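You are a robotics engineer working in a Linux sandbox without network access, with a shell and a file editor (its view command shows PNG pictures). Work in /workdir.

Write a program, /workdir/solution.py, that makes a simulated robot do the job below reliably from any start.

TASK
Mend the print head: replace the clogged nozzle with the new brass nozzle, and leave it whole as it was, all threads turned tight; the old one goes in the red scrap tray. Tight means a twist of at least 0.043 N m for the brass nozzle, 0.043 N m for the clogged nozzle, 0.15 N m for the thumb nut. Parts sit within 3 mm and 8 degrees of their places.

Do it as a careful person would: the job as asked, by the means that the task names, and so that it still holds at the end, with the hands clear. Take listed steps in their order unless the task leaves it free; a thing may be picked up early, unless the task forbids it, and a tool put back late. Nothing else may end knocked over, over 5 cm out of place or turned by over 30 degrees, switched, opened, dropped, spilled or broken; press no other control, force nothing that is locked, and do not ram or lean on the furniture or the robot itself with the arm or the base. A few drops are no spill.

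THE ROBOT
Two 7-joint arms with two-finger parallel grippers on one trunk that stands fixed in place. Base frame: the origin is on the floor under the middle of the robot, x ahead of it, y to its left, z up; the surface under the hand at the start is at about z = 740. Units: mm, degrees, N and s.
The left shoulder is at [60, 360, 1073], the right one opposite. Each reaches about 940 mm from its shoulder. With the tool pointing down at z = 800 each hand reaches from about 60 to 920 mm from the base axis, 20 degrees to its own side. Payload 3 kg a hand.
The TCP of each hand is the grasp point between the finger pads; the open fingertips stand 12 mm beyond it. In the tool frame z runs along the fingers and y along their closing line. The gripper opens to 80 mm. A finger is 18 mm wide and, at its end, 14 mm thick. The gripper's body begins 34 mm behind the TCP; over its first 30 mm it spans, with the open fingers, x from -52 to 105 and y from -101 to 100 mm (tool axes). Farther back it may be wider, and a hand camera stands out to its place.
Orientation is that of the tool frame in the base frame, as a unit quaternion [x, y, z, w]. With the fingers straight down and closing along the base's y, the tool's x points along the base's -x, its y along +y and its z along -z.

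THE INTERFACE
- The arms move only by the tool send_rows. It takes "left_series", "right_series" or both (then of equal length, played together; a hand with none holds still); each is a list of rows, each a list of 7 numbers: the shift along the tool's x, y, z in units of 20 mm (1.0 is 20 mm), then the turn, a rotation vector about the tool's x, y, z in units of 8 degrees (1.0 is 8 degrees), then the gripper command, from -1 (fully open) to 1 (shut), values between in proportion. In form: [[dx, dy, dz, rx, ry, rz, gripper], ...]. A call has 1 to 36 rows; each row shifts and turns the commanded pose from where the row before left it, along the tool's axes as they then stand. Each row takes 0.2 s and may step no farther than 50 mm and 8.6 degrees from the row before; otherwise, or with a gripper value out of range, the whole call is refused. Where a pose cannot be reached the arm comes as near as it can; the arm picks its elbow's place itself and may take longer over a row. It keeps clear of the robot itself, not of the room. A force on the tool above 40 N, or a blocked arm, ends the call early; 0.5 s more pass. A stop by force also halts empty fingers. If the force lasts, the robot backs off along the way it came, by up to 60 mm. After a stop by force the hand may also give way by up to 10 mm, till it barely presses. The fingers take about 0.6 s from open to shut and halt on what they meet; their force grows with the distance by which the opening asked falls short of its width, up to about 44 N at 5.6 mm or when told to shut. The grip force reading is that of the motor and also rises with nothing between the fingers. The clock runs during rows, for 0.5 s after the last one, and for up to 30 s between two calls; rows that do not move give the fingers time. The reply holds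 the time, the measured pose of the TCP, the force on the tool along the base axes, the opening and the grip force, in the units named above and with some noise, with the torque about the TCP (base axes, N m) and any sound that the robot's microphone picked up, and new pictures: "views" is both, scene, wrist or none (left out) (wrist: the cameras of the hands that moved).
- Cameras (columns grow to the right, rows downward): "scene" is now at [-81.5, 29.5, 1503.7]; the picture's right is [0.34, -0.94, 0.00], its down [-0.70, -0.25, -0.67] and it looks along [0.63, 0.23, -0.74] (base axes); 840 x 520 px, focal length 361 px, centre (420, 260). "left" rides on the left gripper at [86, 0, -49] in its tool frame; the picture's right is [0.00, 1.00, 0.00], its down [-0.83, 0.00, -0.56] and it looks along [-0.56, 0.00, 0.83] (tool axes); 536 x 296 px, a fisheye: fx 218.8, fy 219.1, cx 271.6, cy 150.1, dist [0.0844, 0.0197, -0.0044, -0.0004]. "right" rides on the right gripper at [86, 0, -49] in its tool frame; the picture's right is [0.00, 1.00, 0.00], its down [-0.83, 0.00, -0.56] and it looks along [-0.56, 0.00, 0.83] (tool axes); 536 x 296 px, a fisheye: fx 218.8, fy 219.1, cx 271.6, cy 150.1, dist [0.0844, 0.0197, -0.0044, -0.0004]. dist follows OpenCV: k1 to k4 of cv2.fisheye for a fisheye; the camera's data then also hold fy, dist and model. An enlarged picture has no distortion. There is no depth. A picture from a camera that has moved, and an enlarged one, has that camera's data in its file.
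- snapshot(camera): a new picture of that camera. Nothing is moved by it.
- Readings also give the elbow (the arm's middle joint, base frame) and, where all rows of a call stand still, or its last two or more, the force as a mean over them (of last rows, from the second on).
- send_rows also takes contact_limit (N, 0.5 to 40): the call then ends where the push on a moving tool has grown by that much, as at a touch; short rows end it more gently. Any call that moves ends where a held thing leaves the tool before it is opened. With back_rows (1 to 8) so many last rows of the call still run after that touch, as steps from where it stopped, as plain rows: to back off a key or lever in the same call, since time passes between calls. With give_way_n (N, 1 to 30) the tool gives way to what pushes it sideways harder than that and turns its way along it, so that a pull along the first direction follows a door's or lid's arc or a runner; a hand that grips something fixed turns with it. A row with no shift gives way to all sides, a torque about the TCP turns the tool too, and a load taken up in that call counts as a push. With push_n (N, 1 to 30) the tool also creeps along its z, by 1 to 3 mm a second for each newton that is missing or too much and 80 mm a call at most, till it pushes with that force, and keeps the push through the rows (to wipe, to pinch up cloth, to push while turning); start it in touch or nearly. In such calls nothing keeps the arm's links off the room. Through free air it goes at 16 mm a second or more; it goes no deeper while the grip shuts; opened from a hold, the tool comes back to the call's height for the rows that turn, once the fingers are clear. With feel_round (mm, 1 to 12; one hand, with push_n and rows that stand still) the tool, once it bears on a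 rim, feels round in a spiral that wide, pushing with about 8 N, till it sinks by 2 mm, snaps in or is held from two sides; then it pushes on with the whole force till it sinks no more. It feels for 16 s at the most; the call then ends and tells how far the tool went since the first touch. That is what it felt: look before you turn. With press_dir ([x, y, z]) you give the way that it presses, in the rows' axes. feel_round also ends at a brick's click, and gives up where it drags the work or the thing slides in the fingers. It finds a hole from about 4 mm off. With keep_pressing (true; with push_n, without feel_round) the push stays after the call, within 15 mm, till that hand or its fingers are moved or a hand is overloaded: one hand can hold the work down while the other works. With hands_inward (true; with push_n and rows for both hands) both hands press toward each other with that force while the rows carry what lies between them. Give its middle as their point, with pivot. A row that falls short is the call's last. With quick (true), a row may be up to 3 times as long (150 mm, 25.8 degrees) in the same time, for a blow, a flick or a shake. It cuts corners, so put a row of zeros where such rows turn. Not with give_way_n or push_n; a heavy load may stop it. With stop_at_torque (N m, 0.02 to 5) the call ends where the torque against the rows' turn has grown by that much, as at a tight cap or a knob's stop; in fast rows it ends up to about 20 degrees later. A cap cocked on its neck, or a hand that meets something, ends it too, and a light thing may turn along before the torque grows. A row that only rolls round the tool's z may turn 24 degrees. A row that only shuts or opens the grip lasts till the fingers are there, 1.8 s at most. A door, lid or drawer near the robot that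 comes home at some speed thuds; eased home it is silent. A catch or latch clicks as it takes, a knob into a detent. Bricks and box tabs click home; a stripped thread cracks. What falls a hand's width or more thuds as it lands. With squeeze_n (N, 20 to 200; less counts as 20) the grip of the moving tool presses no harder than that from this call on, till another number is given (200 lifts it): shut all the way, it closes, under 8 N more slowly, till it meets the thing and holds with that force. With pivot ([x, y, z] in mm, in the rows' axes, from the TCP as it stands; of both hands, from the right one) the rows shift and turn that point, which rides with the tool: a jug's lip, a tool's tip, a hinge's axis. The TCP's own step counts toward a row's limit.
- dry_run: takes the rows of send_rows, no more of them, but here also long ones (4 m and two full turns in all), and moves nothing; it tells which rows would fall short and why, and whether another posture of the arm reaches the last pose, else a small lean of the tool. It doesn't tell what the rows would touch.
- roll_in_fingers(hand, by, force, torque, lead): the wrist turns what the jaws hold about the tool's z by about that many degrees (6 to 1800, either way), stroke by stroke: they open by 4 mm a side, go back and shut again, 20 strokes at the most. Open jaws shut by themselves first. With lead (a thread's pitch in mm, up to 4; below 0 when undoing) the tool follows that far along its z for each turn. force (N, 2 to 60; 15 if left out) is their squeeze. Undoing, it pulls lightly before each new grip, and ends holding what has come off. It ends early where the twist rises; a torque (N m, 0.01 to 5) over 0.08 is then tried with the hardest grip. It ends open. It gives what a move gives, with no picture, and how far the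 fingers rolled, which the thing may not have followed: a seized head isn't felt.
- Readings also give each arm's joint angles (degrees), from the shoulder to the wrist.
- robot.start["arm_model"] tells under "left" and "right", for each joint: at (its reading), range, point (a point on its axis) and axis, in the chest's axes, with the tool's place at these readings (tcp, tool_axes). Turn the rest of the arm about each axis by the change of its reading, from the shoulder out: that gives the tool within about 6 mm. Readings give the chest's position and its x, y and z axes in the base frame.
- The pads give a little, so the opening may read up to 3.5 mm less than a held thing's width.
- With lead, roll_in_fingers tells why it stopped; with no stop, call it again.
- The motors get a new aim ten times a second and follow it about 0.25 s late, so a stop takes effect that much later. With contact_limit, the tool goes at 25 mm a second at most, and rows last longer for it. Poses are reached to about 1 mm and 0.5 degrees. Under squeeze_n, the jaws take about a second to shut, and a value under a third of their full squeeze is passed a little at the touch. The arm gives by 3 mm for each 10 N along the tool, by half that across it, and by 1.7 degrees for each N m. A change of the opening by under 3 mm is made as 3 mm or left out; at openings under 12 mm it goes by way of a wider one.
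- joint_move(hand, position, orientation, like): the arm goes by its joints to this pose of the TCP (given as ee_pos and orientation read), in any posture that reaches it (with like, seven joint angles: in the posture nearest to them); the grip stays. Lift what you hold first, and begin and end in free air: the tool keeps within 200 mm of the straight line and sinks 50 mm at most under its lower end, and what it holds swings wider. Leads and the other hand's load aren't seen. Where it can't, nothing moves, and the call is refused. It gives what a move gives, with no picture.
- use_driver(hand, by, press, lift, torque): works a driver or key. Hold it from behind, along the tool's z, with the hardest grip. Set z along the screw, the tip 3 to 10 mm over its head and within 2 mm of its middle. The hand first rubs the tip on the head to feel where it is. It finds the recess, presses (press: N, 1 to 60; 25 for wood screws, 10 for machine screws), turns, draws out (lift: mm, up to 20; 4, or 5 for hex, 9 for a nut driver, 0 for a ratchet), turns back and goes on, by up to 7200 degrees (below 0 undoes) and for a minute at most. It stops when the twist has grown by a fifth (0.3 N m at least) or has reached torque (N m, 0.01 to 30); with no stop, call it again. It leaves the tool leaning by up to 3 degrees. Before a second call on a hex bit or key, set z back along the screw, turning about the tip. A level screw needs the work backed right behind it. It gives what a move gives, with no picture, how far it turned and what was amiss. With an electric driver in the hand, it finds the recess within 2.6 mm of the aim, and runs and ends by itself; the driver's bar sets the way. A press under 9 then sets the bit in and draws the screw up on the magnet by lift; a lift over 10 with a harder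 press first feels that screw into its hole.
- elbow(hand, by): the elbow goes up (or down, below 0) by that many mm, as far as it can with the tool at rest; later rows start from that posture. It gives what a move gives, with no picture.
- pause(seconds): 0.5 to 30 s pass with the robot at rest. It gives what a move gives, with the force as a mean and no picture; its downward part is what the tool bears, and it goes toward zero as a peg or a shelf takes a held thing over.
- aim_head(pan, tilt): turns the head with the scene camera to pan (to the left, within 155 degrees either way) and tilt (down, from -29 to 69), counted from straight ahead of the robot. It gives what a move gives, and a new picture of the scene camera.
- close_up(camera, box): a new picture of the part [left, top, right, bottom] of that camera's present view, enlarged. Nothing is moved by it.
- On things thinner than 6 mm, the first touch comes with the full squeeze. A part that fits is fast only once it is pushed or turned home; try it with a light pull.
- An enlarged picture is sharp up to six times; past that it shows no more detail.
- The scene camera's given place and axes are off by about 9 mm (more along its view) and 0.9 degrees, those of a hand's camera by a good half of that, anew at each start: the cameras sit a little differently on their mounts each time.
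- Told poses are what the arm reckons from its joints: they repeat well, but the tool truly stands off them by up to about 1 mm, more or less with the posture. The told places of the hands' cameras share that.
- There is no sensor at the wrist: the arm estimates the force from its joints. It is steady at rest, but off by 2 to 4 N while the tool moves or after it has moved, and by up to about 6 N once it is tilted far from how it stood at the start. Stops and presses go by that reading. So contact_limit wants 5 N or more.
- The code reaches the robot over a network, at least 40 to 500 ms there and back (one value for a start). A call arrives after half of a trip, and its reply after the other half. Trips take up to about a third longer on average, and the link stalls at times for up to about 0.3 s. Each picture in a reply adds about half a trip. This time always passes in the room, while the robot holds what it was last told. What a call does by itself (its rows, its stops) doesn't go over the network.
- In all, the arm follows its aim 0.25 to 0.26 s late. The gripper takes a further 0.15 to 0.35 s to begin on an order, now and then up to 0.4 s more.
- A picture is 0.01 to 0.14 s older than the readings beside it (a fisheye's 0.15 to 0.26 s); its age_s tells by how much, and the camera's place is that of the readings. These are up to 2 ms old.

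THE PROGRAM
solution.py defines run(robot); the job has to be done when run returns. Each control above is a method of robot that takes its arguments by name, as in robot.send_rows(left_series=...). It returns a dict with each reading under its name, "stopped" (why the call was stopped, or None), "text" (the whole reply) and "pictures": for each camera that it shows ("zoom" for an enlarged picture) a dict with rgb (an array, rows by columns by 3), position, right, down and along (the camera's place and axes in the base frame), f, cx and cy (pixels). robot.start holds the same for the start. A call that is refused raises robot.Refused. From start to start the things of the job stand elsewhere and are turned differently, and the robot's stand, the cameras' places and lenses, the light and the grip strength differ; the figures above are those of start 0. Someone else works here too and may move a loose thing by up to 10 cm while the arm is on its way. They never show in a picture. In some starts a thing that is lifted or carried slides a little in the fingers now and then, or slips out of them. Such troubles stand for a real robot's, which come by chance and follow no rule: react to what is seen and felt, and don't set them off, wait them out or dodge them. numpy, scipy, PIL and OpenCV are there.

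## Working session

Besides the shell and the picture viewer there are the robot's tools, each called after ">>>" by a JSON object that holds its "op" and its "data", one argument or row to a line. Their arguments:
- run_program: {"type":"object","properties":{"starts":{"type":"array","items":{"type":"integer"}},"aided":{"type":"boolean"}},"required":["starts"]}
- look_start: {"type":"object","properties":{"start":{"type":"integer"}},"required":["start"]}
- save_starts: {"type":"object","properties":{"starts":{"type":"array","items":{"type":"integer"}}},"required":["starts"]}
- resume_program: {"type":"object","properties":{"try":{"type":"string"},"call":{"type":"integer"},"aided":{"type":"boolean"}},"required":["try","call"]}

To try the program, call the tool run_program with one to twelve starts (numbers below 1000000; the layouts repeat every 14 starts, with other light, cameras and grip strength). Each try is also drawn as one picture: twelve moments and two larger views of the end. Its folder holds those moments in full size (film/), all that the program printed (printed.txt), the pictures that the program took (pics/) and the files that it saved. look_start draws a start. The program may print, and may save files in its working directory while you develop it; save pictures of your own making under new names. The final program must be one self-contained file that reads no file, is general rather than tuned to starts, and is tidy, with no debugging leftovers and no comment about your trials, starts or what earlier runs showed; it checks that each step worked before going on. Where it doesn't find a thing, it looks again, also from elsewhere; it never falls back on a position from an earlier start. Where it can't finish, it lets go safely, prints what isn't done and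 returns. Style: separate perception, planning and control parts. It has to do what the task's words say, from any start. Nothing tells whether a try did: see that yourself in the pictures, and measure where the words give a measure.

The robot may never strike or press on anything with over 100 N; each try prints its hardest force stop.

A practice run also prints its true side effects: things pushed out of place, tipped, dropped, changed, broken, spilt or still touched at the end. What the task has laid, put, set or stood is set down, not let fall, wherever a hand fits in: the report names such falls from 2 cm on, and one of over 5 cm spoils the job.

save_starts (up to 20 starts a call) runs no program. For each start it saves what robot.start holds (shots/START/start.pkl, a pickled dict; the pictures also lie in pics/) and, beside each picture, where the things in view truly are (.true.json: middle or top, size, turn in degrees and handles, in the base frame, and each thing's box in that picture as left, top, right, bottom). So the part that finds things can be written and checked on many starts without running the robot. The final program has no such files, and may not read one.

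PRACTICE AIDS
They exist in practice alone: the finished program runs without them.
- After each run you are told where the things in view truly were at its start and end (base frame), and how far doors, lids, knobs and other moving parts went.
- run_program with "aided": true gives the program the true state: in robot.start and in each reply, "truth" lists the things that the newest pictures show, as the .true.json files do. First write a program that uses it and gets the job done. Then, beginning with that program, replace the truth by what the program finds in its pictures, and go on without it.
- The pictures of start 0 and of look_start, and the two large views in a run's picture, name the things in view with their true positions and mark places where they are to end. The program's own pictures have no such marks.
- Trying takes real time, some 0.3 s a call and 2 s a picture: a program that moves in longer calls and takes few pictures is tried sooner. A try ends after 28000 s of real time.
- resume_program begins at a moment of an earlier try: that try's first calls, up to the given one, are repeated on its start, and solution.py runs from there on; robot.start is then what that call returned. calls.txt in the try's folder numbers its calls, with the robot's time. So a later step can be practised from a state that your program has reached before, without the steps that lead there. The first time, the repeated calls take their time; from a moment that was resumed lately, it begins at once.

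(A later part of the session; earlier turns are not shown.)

View /workdir/pics/m.png

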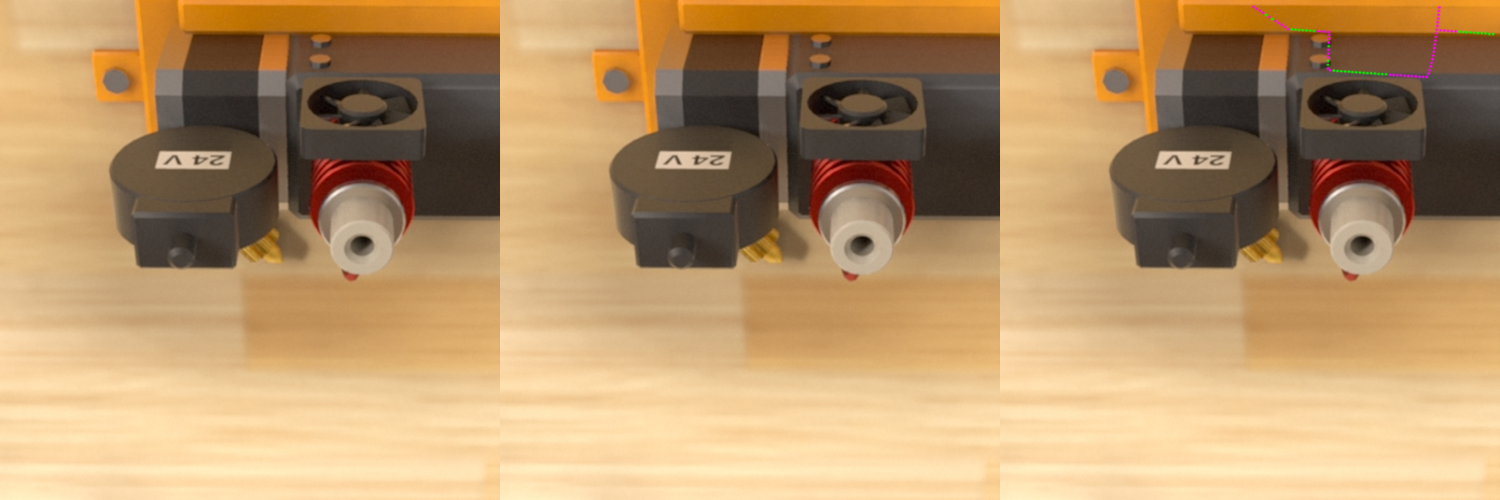

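```bash
cd /workdir && ls && wc -l src/*.py && cat build.sh && cat src/a_head.py
```

```text
__pycache__
build.sh
dev
pics
runs
shots
solution.py
src
start0
  240 src/a_head.py
  395 src/b_percep.py
  420 src/c_plan.py
  203 src/d_ctrl.py
  417 src/e_job.py
 1675 total
#!/bin/bash
cd /workdir
if [ "$1" = final ]; then cat src/[a-e]*.py > solution.py; else cat src/[a-e]*.py dev/debug.py $1 > solution.py; fi
python -m py_compile solution.py && wc -l solution.py; python -m pyflakes solution.py 2>/dev/null | head
"""Replace the clogged nozzle of the print head and put the head together again.

Lengths are in mm and angles in degrees. A pose is a 4 x 4 matrix, in the base frame unless said otherwise.
The file has five parts: geometry, perception, planning, control, and the job itself.
"""
import itertools
from dataclasses import dataclass, field, replace
from functools import lru_cache, partial

import cv2
import numpy as np
from scipy.spatial.transform import Rotation

# ======================================================================================================================
# GEOMETRY: poses, and the shapes of the things
# ======================================================================================================================

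UP = np.array([0.0, 0.0, 1.0])
TABLE_HEIGHT = 740.0        # roughly; it is measured at the print head
inv = np.linalg.inv


def shift(x=0.0, y=0.0, z=0.0):
    pose = np.eye(4)
    pose[:3, 3] = x, y, z
    return pose


def turn(x=0.0, y=0.0, z=0.0):
    """The pose of a rotation vector."""
    pose = np.eye(4)
    pose[:3, :3] = cv2.Rodrigues(np.radians([float(x), float(y), float(z)]))[0]
    return pose


def turn_of(pose):
    return Rotation.from_matrix(pose[:3, :3]).as_rotvec(degrees=True)


def nudge(step):
    """The pose of three shifts and three turns."""
    return shift(*step[:3]) @ turn(*step[3:6])


def moved(pose, points):
    return np.asarray(points, float) @ pose[:3, :3].T + pose[:3, 3]


def at(pose):
    return pose[:3, 3].copy()


def put_at(pose, position):
    return shift(*(position - at(pose))) @ pose


def length(vector):
    return float(np.linalg.norm(vector))


def azimuth(vector):
    return float(np.degrees(np.arctan2(vector[1], vector[0])))


def heading(angle):
    return np.array([np.cos(np.radians(angle)), np.sin(np.radians(angle)), 0.0])


def angle_between(a, b):
    return float(np.degrees(np.arccos(np.clip(a @ b / length(a) / length(b), -1, 1))))


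def is_near(first, last, distance, angle):
    return length(at(first) - at(last)) < distance and length(turn_of(inv(first) @ last)) < angle


def disc(radius, z, x=0.0, y=0.0, corners=40):
    angles = np.linspace(0, 2 * np.pi, corners, endpoint=False)
    return np.c_[x + radius * np.cos(angles), y + radius * np.sin(angles), np.full(corners, float(z))]


def drum(radius, bottom, top, x=0.0, y=0.0):
    return np.vstack([disc(radius, bottom, x, y), disc(radius, top, x, y)])


def box(xs, ys, zs):
    return np.array(list(itertools.product(xs, ys, zs)), float)


@dataclass
class Colour:
    """A colour, in terms of the logarithms of red, green and blue."""
    cue: tuple                  # weights whose sum is higher on this colour than beside it
    redness: tuple = (-9, 9)    # the range of red less green
    yellowness: tuple = (-9, 9)     # of green less blue
    brightness: tuple = (0, 9)      # of green
    mirrors: bool = False           # whether it has no colour of its own but that of what is near it

    def covers(self, tones):
        red, green, blue = np.moveaxis(tones, -1, 0)
        tests = ((red - green, self.redness), (green - blue, self.yellowness), (green, self.brightness))
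        return np.all([(value > low) & (value < high) for value, (low, high) in tests], axis=0)


TEAL = Colour((-0.7, 0.7, 0), redness=(-9, -0.1), yellowness=(-0.15, 0.4))
RED = Colour((0.45, -0.9, 0.45), redness=(0.6, 9))
BLUE = Colour((-0.7, 0, 0.7), redness=(-9, 0.05), yellowness=(-9, -0.15))
ORANGE = Colour((0.8, -0.2, -0.6), redness=(0.33, 0.9), yellowness=(0.4, 9))
BRASS = Colour((0, 1, -1), redness=(0.1, 0.7), yellowness=(0.6, 9))
GREY = Colour((-0.7, -0.3, 1), redness=(-0.15, 0.3), yellowness=(-0.15, 0.3))
STEEL = Colour((-0.9, -0.3, 1.5), mirrors=True)
WHITE = Colour((-0.4, 0, 0.8), redness=(-0.15, 0.2), yellowness=(-0.15, 0.24), brightness=(4.7, 9))
DARK = Colour((-0.33, -0.34, -0.33), redness=(-0.2, 0.6), brightness=(0, 4.15))
WOOD = Colour((0, 1.3, -1), redness=(-0.06, 0.45), yellowness=(0.12, 0.75), brightness=(4.0, 9))


@dataclass
class Patch:
    """A region of one colour: a union of convex pieces, each given by its corners."""
    colour: Colour
    pieces: list
    facing: int = 0     # +1 or -1 for a flat mark that shows only from above or from below


@dataclass(eq=False)
class Kind:
    """A thing's look, and how it rests on the table. Its z axis points up when it is in use."""
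    name: str
    shape: list                 # patches, those in front first; the first one's colour is what catches the eye
    middle: tuple               # the middle of that colour, and where the jaws take the thing
    radius: float               # about the radius of that colour, and half of what the jaws take
    rests: list                 # (pose at the table's origin, the yaws that look different)
    solids: list = None         # boxes (pose, xs, ys, zs) to keep clear of; the bounding box if left out
    spins: tuple = (0,)         # the turns about its axis that look different and do not matter
    seat: np.ndarray = None     # its pose on the print head
    grip: float = 0.0           # the TCP's height in its frame, for a grip from above
    squeeze: float = 200.0      # N
    entry: float = 0.0          # how far above its seat it is clear of what it sits on
    thread: float = 0.0         # how far above its seat the thread starts
    torque: float = 0.0         # N m, to tighten it with
    corners: np.ndarray = field(init=False)

    def __post_init__(self):
        self.corners = np.vstack([piece for patch in self.shape for piece in patch.pieces])
        if self.solids is None:
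            self.solids = [(np.eye(4), *np.c_[self.corners.min(axis=0), self.corners.max(axis=0)])]

    def can_rest(self, pose):
        """Whether the thing can stay on the table at this pose's tilt."""
        return any(abs(angle_between(pose[:3, 2], UP) - angle_between(rest[:3, 2], UP)) < 6 for rest, _ in self.rests)


ANY_YAW, ONE_YAW = range(0, 360, 15), (0,)
PITCH = 0.8


def lying(radius, middle):
    """A round part on its side, its top toward x."""
    return shift(z=radius) @ turn(y=90) @ shift(z=-middle)


def overturned(height):
    return shift(z=height) @ turn(x=180)


def upright_boxes(*spans):
    return [(np.eye(4), *span) for span in spans]


def nozzle_kind(name, colour):
    head = [drum(6.4, 20.1, 28.9), np.vstack([drum(3.05, 28.9, 32.7), disc(0.7, 37)])]
    return Kind(name, [Patch(colour, head), Patch(STEEL, [drum(2.2, 0, 20.1)])], (0, 0, 24.5), 6.5,
                [(lying(6.5, 24.5), ANY_YAW)], seat=shift(z=80), grip=35.3, entry=20, thread=6, torque=0.06)


NEW_NOZZLE, OLD_NOZZLE = nozzle_kind("brass nozzle", BRASS), nozzle_kind("clogged nozzle", DARK)
NUT = Kind("thumb nut",
           [Patch(RED, [drum(11.4, 6.8, 17.1), drum(7.1, 0, 6.8),
                        *(drum(4.27, 6.8, 17.1, *8.36 * heading(a)[:2])[::2] for a in range(0, 360, 45))]),
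            Patch(Colour((-0.5, 1, -0.5)), [disc(4.7, 17.1)], 1), Patch(DARK, [disc(2.75, 17.1)], 1),
            Patch(DARK, [disc(2.75, 0)], -1)],
           (0, 0, 11.7), 12.7,
           [(np.eye(4), (0, 15, 30)), (overturned(17.1), (0, 15, 30)), (lying(12, 11.7) @ turn(z=22.5), ANY_YAW)],
           spins=(0, 15, -15), seat=shift(48, 0, 103.9), grip=23.8, entry=10.5, thread=5, torque=0.23)
SOCK = Kind("silicone sock",
            [Patch(BLUE, [np.vstack([drum(11, 0, 22.8), disc(10.4, 23.4)])]),
             Patch(DARK, [disc(4.0, 23.4)], 1), Patch(DARK, [disc(7.7, 0.8)], -1)],
            (0, 0, 11.7), 11, [(np.eye(4), ONE_YAW), (overturned(23.4), ONE_YAW), (lying(11, 11.7), ANY_YAW)],
            seat=shift(z=88.4), grip=21.6, squeeze=20, entry=29)
DUCT = Kind("fan duct",
            [Patch(TEAL, [np.vstack([drum(24.75, 0, 15.9), disc(24.25, 16.5)]),
                          drum(9.5, 0, 14.25, x=-42), box((-42, 0), (-8.2, 8.2), (0, 13.4)),
                          drum(9.9, 0, 5.7, x=48), box((0, 48), (-7.5, 7.5), (0, 5.7))]),
             Patch(Colour((0, -0.8, 0.4)), [disc(7.8, 16.5)], 1), Patch(DARK, [disc(3.2, 14.25, x=-42)], 1)],
            (0, 0, 8), 25, [(np.eye(4), ANY_YAW), (overturned(16.5), ANY_YAW)],
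            upright_boxes(((-24, 24), (-24, 24), (0, 16.5)), ((-52, 0), (-10, 10), (0, 14.3)), ((0, 58), (-10, 10), (0, 6))),
            seat=shift(z=98), grip=15.5, entry=19)
TRAY_FLOOR = 4.0
TRAY = Kind("red scrap tray",
            [Patch(RED, [np.vstack([disc(5, z, a * x, b * y, 16) for a in (-1, 1) for b in (-1, 1)
                                    for x, y, z in ((50.4, 35.5, 0), (54.6, 39.6, 23))])])],
            (0, 0, 12), 48, [(np.eye(4), range(0, 180, 10))],
            upright_boxes(*(((-60, 60), ys, (0, 23)) for ys in ((-45, -39), (39, 45))),
                          *((xs, (-45, 45), (0, 23)) for xs in ((-60, -54), (54, 60)))))
HOLDER = Kind("holder", [Patch(GREY, [drum(14, 0, 24), box((-29, 29), (-7.5, 7.5), (0, 4))])],
              (0, 0, 12), 15, [(np.eye(4), range(0, 180, 15))],
              upright_boxes(((-14, 14), (-14, 14), (0, 25)), ((-29, 29), (-8, 8), (0, 8))))
LEAFLET = Kind("leaflet", [Patch(WHITE, [np.array([(x, y, z) for x, z in ((0, 0), (137, 264)) for y in (-210, 210)], float)])],
               (68, 0, 132), 140, [(np.eye(4), range(-88, 89, 8))], [(turn(y=27), (-5, 150), (-218, 218), (0, 302))])

# The print head's frame lies on the table under the nozzle; x runs toward the stud and y toward the fan.
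HEAD = Kind("print head",
            [Patch(TEAL, [moved(DUCT.seat, piece) for piece in DUCT.shape[0].pieces]),
             Patch(RED, [drum(12, 110, 121, x=48)]),
             Patch(ORANGE, [box((-65.5, 65.5), (-33, 33), (0, 4)), box((-80, 80), (-7, 7), (0, 4))])],
            (0, 0, 108), 24, [(np.eye(4), ANY_YAW)],
            upright_boxes(((-66, 66), (-33, 33), (0, 4)), ((-80, 80), (-7, 7), (0, 8)),         # base plate
                          ((-52, 52), (-29, 29), (0, 17)), ((-57, 57), (-21, 21), (0, 48)),     # cradle, body
                          ((-12, 12), (-12, 12), (48, 89)), ((-7, 7), (-7, 7), (88, 100)),      # hot end
                          ((-16, 16), (0, 26), (46, 78)), ((-7, -1), (-24, 0), (46, 82)),       # fan, wire
                          ((-63, -21), (-8, 8), (48, 82)), ((-57, -27), (-8, 8), (82, 98)),     # blower
                          ((-45, -39), (-3, 3), (98, 106)),                                     # pin
                          ((40, 56), (-8, 8), (48, 98)), ((45, 51), (-3, 3), (98, 114))))       # post, stud

CAMERA_ON_TOOL = np.array([85.9, 0.0, -48.2])
FINGERTIP = 12.0


def pad_pieces(opening):
    """The two black finger pads, in the tool's frame."""
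    profile = ((9.4, -5.7, 8.9), (9.4, 8.6, 8.9), (5.5, 11.5, 8.9), (-5.5, 11.5, 8.9), (-9, 8.6, 8.9), (-9, -5.7, 8))
    return [np.array([(x, side * (opening / 2 + y), z) for x, z, back in profile for y in (0.2, back)])
            for side in (-1, 1)]


def hand_pieces(opening):
    """All that the hand's camera sees of its own hand, in the tool's frame."""
    fingers = [np.vstack([box((-11, 11), side * (opening / 2 + np.array(ys)), (z,)) for ys, z in levels])
               for side in (-1, 1) for levels in ((((8, 15), 9), ((8, 15), -6)), (((8, 18), -6), ((8, 28), -34)))]
    return [*pad_pieces(opening), *fingers, box((-22, 22), (-101, 101), (-50, -34))]
```

```bash
cd /workdir && cat src/e_job.py
```

```text
# ======================================================================================================================
# THE JOB
# ======================================================================================================================

ATTEMPTS = 6
PARTS = (NUT, DUCT, SOCK, OLD_NOZZLE)


class Job:
    def __init__(self, robot):
        self.robot, self.room = robot, Room(TABLE_HEIGHT)
        self.hands = [Hand(robot, side, self.room) for side in ("left", "right")]       # the one that mends comes first
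        self.busy = None                                                                # the one that is out at the table
        self.pan, self.tilt = robot.start["head pan, tilt"]
        self.misfits = []                                                               # parts found to stand proud of their seats

    def steps(self):
        return [("find the print head", self.find_head), ("measure the print head", self.measure_head),
                ("find the tray and the brass nozzle", self.find_things),
                *((f"take off the {kind.name}", partial(self.take_off, kind)) for kind in PARTS),
                *((f"fit the {kind.name}", partial(self.put_on, kind)) for kind in (NEW_NOZZLE, SOCK, DUCT, NUT)),
                ("check the clogged nozzle in the tray", self.check_tray)]

    def run(self):
        steps = self.steps()
        while steps and self.insist(steps[0][1]):
            steps.pop(0)
        self.insist(self.withdraw)
        print("Not done: " + "; ".join(name for name, _ in steps) if steps else "The print head is mended.")

    def insist(self, step):
        for attempt in range(ATTEMPTS):
            try:
                if attempt:
                    self.back_off()
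                step()
                return True
            except (Setback, self.robot.Refused) as setback:
                print(f"Setback: {setback}")
        return False

    def back_off(self):
        hand = self.busy
        if hand and not hand.load and hand.order < 20:
            hand.open(max(hand.opening + 12, 26))
        if hand and hand.pose[2, 3] < self.room.table + 200:
            hand.rise(35)

    def use(self, hand):
        """Make this hand the one at the table."""
        if self.busy not in (None, hand):
            self.park(self.busy)
        self.busy = hand
        if hand.mount is None:
            self.calibrate(hand)
        return hand

    def go(self, hand, options):
        option = hand.choose(options)
        if option:
            hand.travel(option)
        return option is not None

    def park(self, hand):
        self.go(hand, [Option(0, parking(hand.chain, self.pan), 80, 0)])

    def withdraw(self):
        if self.busy and self.busy.load:
            self.put_aside(self.busy)
        if self.busy:
            self.park(self.busy)

    # ---- finding things ----

    def find_head(self):
        for pan in self.pan + np.array((0, -35, 35, -70, 70)):
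            self.pan = float(np.clip(pan, -120, 120))
            for hand in self.hands:
                self.park(hand)
            picture = self.robot.aim_head(pan=self.pan, tilt=self.tilt)["pictures"]["scene"]
            wide, level = View(picture), self.room.table + HEAD.middle[2]
            for pixel in blobs(wide, HEAD, level, wide.hidden())[:3]:
                box = zoom_box(picture, moved(inv(wide.eye), wide.on_level(pixel, level)), 3.5)
                hits = search(View(self.robot.close_up(camera="scene", box=box)["pictures"]["zoom"]), HEAD, self.room.table, tries=2)
                if hits and hits[0][0] > 0.3:
                    self.set_head(hits[0][1])
                    self.find_leaflet(wide)
                    self.hands.sort(key=lambda hand: effort(self.room, hand.chain, hand.joints))
                    return
        raise Setback("the print head is not to be seen")

    def set_head(self, pose):
        self.room.table = pose[2, 3]
        self.room.places[HEAD] = shift(*at(pose)) @ turn(z=azimuth(pose[:3, 0]))
        self.room.places.update({kind: self.room.seat(kind) for kind in PARTS})

    def find_leaflet(self, view):
        """Where the leaflet stands. Until it is seen, all the space behind the print head is kept clear of."""
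        room, head = self.room, self.room.places[HEAD]
        guess = room.places.setdefault(LEAFLET, head @ shift(y=-100) @ turn(z=-90))
        hits = search(view, LEAFLET, room.table, lambda point: length(point - at(head)) < 550)
        quality, pose = best([refine(view, LEAFLET, guess, reach=25), *hits])
        if quality > SURE:
            room.places[LEAFLET] = pose

    def calibrate(self, hand):
        for lookout in LOOKOUTS:
            if self.go(hand, lookouts(self.room, hand.chain, *lookout)):
                self.pad_view = hand.look(at(hand.pose), 2)
                mount, quality = calibrate_on_pads(self.pad_view)
                if quality > 0.6:
                    hand.mount = mount
                    return
        raise Setback(f"the {hand.side} camera does not make out its fingers")

    def measure_head(self):
        """Look at the print head from above, then from all round, which also gives the camera's mount exactly."""
        hand, room = self.use(self.hands[0]), self.room
        self.go(hand, lookouts(room, hand.chain, *LOOKOUTS[0]))
        hits = search(hand.look(moved(room.places[HEAD], (0, 0, 70)), 3), HEAD, room.table, tries=2)
        if not hits or hits[0][0] < 0.25:
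            raise Setback("the hand's camera does not make out the print head")
        self.set_head(hits[0][1])
        self.look_over(hand)
        views = [hand.look(moved(room.seat(DUCT), DUCT.middle), 2.6)
                 for side in (170, 80, -10, -100) if self.go(hand, lookouts(room, hand.chain, (0, 0, 170), side))]
        mount, head, nut_yaw, quality = calibrate_on_head(self.pad_view, views, hand.mount, room.places[HEAD])
        if len(views) < 2 or quality < 0.5:
            raise Setback("the views of the print head do not agree")
        hand.mount = mount
        self.set_head(head)
        room.places[NUT] = room.seat(NUT) @ turn(z=nut_yaw)

    def look_over(self, hand):
        """See from the front where the table is bare, and where the leaflet and the holder stand."""
        room = self.room
        self.go(hand, lookouts(room, hand.chain, *LOOKOUTS[0]))
        view = hand.look(moved(room.places[HEAD], (0, 0, 55)), 1.5)
        room.map = TableMap(view, room.places[HEAD])
        self.find_leaflet(view)
        hits = search(view, HOLDER, room.table, room.is_about, room.screens(HOLDER))
        if hits and hits[0][0] > SURE:
            room.places[HOLDER] = hits[0][1]

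    def find_things(self):
        for kind in (TRAY, NEW_NOZZLE):
            self.find(kind)

    def scan(self, hand, kind, point, zoom):
        """Whether a thing is on the table in a view round a point. Each likely spot gets a closer look."""
        room, hits = self.room, []
        others = room.screens(kind)
        view, level = hand.look(point, zoom), room.table + moved(kind.rests[0][0], kind.middle)[2]
        spots = [view.on_level(pixel, level) for pixel in blobs(view, kind, level, view.hidden(others))[:40]]
        for spot in [spot for spot in spots if room.is_about(spot)][:3]:
            if best(hits)[0] < 0.6:
                hits += search(hand.look_at(kind, spot), kind, room.floor_at(spot),
                               lambda point: length(point - spot) < 15 + kind.radius, others, 2)
                hits = [hit for hit in hits if room.has_room_for(kind, hit[1])]
        quality, pose = best(hits)
        if quality > SURE:
            room.places[kind] = pose
        return quality > SURE

    def find(self, kind):
        """Look for a thing from one place after another."""
        hand, room = self.busy, self.room
        room.places.pop(kind, None)
        for lookout in LOOKOUTS:
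            if not self.go(hand, lookouts(room, hand.chain, *lookout)):
                continue
            middle = moved(room.places[HEAD], (lookout[0][0], 0, 0))
            tiles = [(middle + 55 * UP, 1.5)] + [(middle + x * room.places[HEAD][:3, 0], 2.2) for x in (-230, 230)]
            if kind.seat is not None and self.look_at_seat(hand, kind) is not None:
                return
            if any(self.scan(hand, kind, *tile) for tile in tiles):
                return
        raise Setback(f"the {kind.name} is not to be seen")

    def look_at_seat(self, hand, kind):
        """How high above its seat a part is seen. Where it is not seen there, it counts as lost."""
        seat = self.room.seat(kind)
        height, quality = on_seat(hand.look_at(kind, moved(seat, kind.middle)), kind, seat)
        self.room.places.pop(kind, None)
        if quality < SURE:
            return None
        self.room.places[kind] = seat @ shift(z=height)
        return height

    def locate(self, hand, kind):
        """Look again at a thing on the table, and for it if it is no longer there."""
        if kind not in self.room.places:
            return self.find(kind)
        room, pose = self.room, self.room.places[kind]
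        middle, others = moved(pose, kind.middle), room.screens(kind)
        view = hand.look_at(kind, middle)
        hits = [refine(view, kind, pose, others=others, reach=4)] if kind.can_rest(pose) else []
        if best(hits)[0] < 0.7:
            hits += search(view, kind, room.floor_at(middle), room.is_about, others, 2)
        quality, pose = best(hit for hit in hits if room.has_room_for(kind, hit[1]))
        if quality > SURE or quality > 0.6 * SURE and is_near(pose, room.places[kind], 3, 10):
            room.places[kind] = pose
        else:
            self.find(kind)

    # ---- handling things ----

    def approach(self, hand, plan, look):
        """Hover over the option that plan() gives; look() and plan anew while that changes. None if there is none."""
        option = plan()
        for _ in range(5):
            if option is None:
                return None
            hand.travel(option)
            look()
            option = plan()
            if option and is_near(hand.pose, option.hover, 6, 8) and (hand.load or abs(option.opening - hand.order) < 3):
                hand.settle(option.hover)
                return option
        raise Setback("the thing keeps changing its place")

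    def descend(self, hand, kind, options):
        """Bring the open hand down to a thing on the table, by one of options(its pose). Returns that option, if any."""
        def plan():
            return None if self.room.is_on_head(kind) else hand.choose(options(self.room.places[kind]), [kind])

        option = plan() and self.approach(self.use(hand), plan, partial(self.locate, hand, kind))
        if option:
            left = hand.lower(option.pose, 2)
            if left > 3.5:
                raise Setback(f"the hand meets something on its way down to the {kind.name}")
            if left > 0.8:
                hand.rise(0.5)
        return option

    def pick(self, hand, kind, grips):
        """Take a thing from the table with one of the given grips. Returns whether the hand has such a grip."""
        option = self.descend(hand, kind, partial(grips, self.room, kind))
        if option:
            hand.close(kind, self.room.places[kind])
            hand.rise(HOVER)
        return option is not None

    def pick_anyhow(self, kind, hands):
        """Take a thing from the table with any grip of any of the hands. Returns the hand that has it."""
        for _ in range(3):
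            for hand in hands:
                if self.pick(hand, kind, any_grips):
                    return hand
            if not any(self.sweep(hand, kind) for hand in hands):
                break
        del self.room.places[kind]
        raise Setback(f"no hand can get at the {kind.name}")

    def sweep(self, hand, kind):
        """Push a thing out of a tight place. Returns whether the hand has such a stroke."""
        option = self.descend(hand, kind, lambda pose: sweeps(self.room, hand.chain, kind, pose))
        if option:
            hand.send(hand.steps([option.target], 2), contact_limit=2 * hand.TOUCH)
            hand.rise(HOVER)
            self.room.places[kind] = shift(*0.8 * (at(option.target) - at(option.pose))) @ self.room.places[kind]
            self.locate(hand, kind)
        return option is not None

    def set_down(self, hand, plan, look=lambda: None):
        """Set the held thing down where plan() says. Returns whether there is such a place."""
        kind = hand.load
        option = self.approach(hand, plan, lambda: (hand.check_load(), look()))
        if option is None:
            return False
        if hand.lower(shift(z=-1.5) @ option.pose, 4) > 14:
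            raise Setback(f"something is in the way of the {kind.name}")
        self.room.places[kind] = hand.pose @ hand.held
        hand.open(min(80, max(option.opening, hand.opening + 10)))
        hand.rise(HOVER)
        return True

    def put_aside(self, hand, taker=None):
        """Set the held thing on the table; if a taker is named, best so that this hand gets a good grip on it there."""
        room, kind = self.room, hand.load

        def suits(option):
            return taker.choose(mounting_grips(room, kind, option.target)) is not None

        def plan():
            options = table_placings(room, kind, hand.held, (taker or hand).chain.shoulder)
            return taker and hand.choose(options, suits=suits) or hand.choose(options)

        if not self.set_down(hand, plan):
            raise Setback(f"there is no room for the {kind.name}")

    def take_off(self, kind):
        """Take a part off the print head and put it away."""
        room = self.room
        if not self.busy.load and kind not in room.places:
            self.find(kind)
        if room.is_on_head(kind):
            self.pull_off(self.use(self.hands[0]), kind)
        if kind is OLD_NOZZLE:
            self.scrap()
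        elif self.busy.load:
            self.put_aside(self.busy)

    def hover_over_seat(self, hand, kind):
        """Bring the open hand over a part on the print head. Returns the option to grip it with."""
        pose = put_at(self.room.places[kind], at(self.room.seat(kind)))
        option = hand.choose(top_grips(self.room, kind, pose), PARTS + (NEW_NOZZLE,))
        if option is None:
            raise Setback(f"the {kind.name} is out of reach")
        hand.travel(option)
        return option

    def reach_down(self, hand, kind, option):
        hand.settle(option.hover)
        if hand.lower(option.pose, 1.5) > 2.5:
            raise Setback(f"the hand meets something on its way down to the {kind.name}")
        hand.settle(option.pose)

    def pull_off(self, hand, kind):
        self.reach_down(hand, kind, self.hover_over_seat(hand, kind))
        grip = inv(hand.pose) @ self.room.seat(kind) @ shift(z=0.7 * kind.thread)
        if kind.thread and not hand.unscrew(moved(self.room.seat(kind), (0, 0, kind.grip))):
            raise Setback(f"the {kind.name} has not come off its thread")
        hand.close(kind, hand.pose @ grip)
        hand.rise(kind.entry + 12, 3)
        hand.check_load()

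    def scrap(self):
        """Lay the clogged nozzle in the tray; by way of the table and the other hand if this one does not reach."""
        room = self.room
        for _ in range(3):
            if not self.busy.load:
                if room.is_in_tray(moved(room.places[OLD_NOZZLE], OLD_NOZZLE.middle)):
                    return
                self.pick_anyhow(OLD_NOZZLE, sorted(self.hands, key=lambda hand: length(at(room.places[TRAY]) - hand.chain.shoulder)))
            hand = self.busy
            if not self.set_down(hand, lambda: hand.choose(tray_placings(room, OLD_NOZZLE, hand.held)), partial(self.locate, hand, TRAY)):
                self.put_aside(hand, self.hands[1 - self.hands.index(hand)])
            self.locate(hand, OLD_NOZZLE)
        raise Setback("the clogged nozzle does not get to the tray")

    def put_on(self, kind):
        """Bring a part to its seat and make it fast."""
        room, hand = self.room, self.hands[0]
        if not self.busy.load and kind not in room.places:
            self.find(kind)
        for _ in range(4):
            if room.is_on_head(kind):
                break
            if (hand.load or not self.busy.load and self.pick(hand, kind, mounting_grips)) and self.seat(hand, kind):
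                break
            carrier = self.busy if self.busy.load else self.pick_anyhow(kind, self.hands)
            self.put_aside(carrier, hand)
            self.locate(carrier, kind)
        else:
            raise Setback(f"the {kind.name} does not come to lie in a way that lets it be fitted")
        self.fasten(self.use(hand), kind)

    def seat(self, hand, kind):
        """Lower the held part onto its seat, or leave it at the start of its thread. Returns whether it has got there."""
        if not hand.check_load():
            return False
        option = self.approach(hand, lambda: hand.choose(seatings(self.room, kind, hand.held), PARTS + (NEW_NOZZLE,)), hand.check_load)
        if option is None:
            return False
        hand.settle(shift(z=kind.entry - kind.thread + 3) @ option.pose, 0.4)
        if hand.lower(shift(z=-1) @ option.pose, 3, 2) > 4.5:
            hand.push(8, feel_round=4)
        miss = at(hand.pose) - at(option.pose)
        if miss[2] > 3.5 or length(miss[:2]) > 3.5:
            hand.rise(option.rise - miss[2])
            return False
        if kind.thread:
            hand.open(option.opening)
            self.room.places[kind] = option.target
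            hand.rise(HOVER)
        return True

    def fasten(self, hand, kind):
        """Screw or press a part home, and see that it is."""
        room, seat = self.room, self.room.seat(kind)
        if not hand.load:
            option = self.hover_over_seat(hand, kind)
            if self.look_at_seat(hand, kind) is None:
                raise Setback(f"the {kind.name} has not stayed on the print head")
            self.reach_down(hand, kind, option)
        if not kind.thread:
            if not hand.load:
                hand.close(kind, room.places[kind])
            hand.push(25 if kind is SOCK else 8)
            room.places[kind] = seat
        elif not hand.tighten(moved(seat, (0, 0, kind.grip + PITCH / 2)), kind.torque):
            raise Setback(f"the {kind.name} has not come tight")
        if kind is NEW_NOZZLE:
            hand.nip_up()
        hand.open(max(hand.opening, 2 * kind.radius + 12))
        hand.rise(HOVER)
        height = self.look_at_seat(hand, kind)
        if height is None or height > 1.5:
            self.misfits.append(kind)
            if height and self.misfits.count(kind) == 2:
                self.pull_off(hand, kind)
            raise Setback(f"the {kind.name} is not down on its seat")

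    def check_tray(self):
        room = self.room
        if not self.busy.load:
            self.go(self.busy, lookouts(room, self.busy.chain, moved(inv(room.places[HEAD]), at(room.places[TRAY])) + (0, -20, 215), 90))
            for kind in (TRAY, OLD_NOZZLE):
                self.locate(self.busy, kind)
        self.scrap()


def run(robot):
    Job(robot).run()
```

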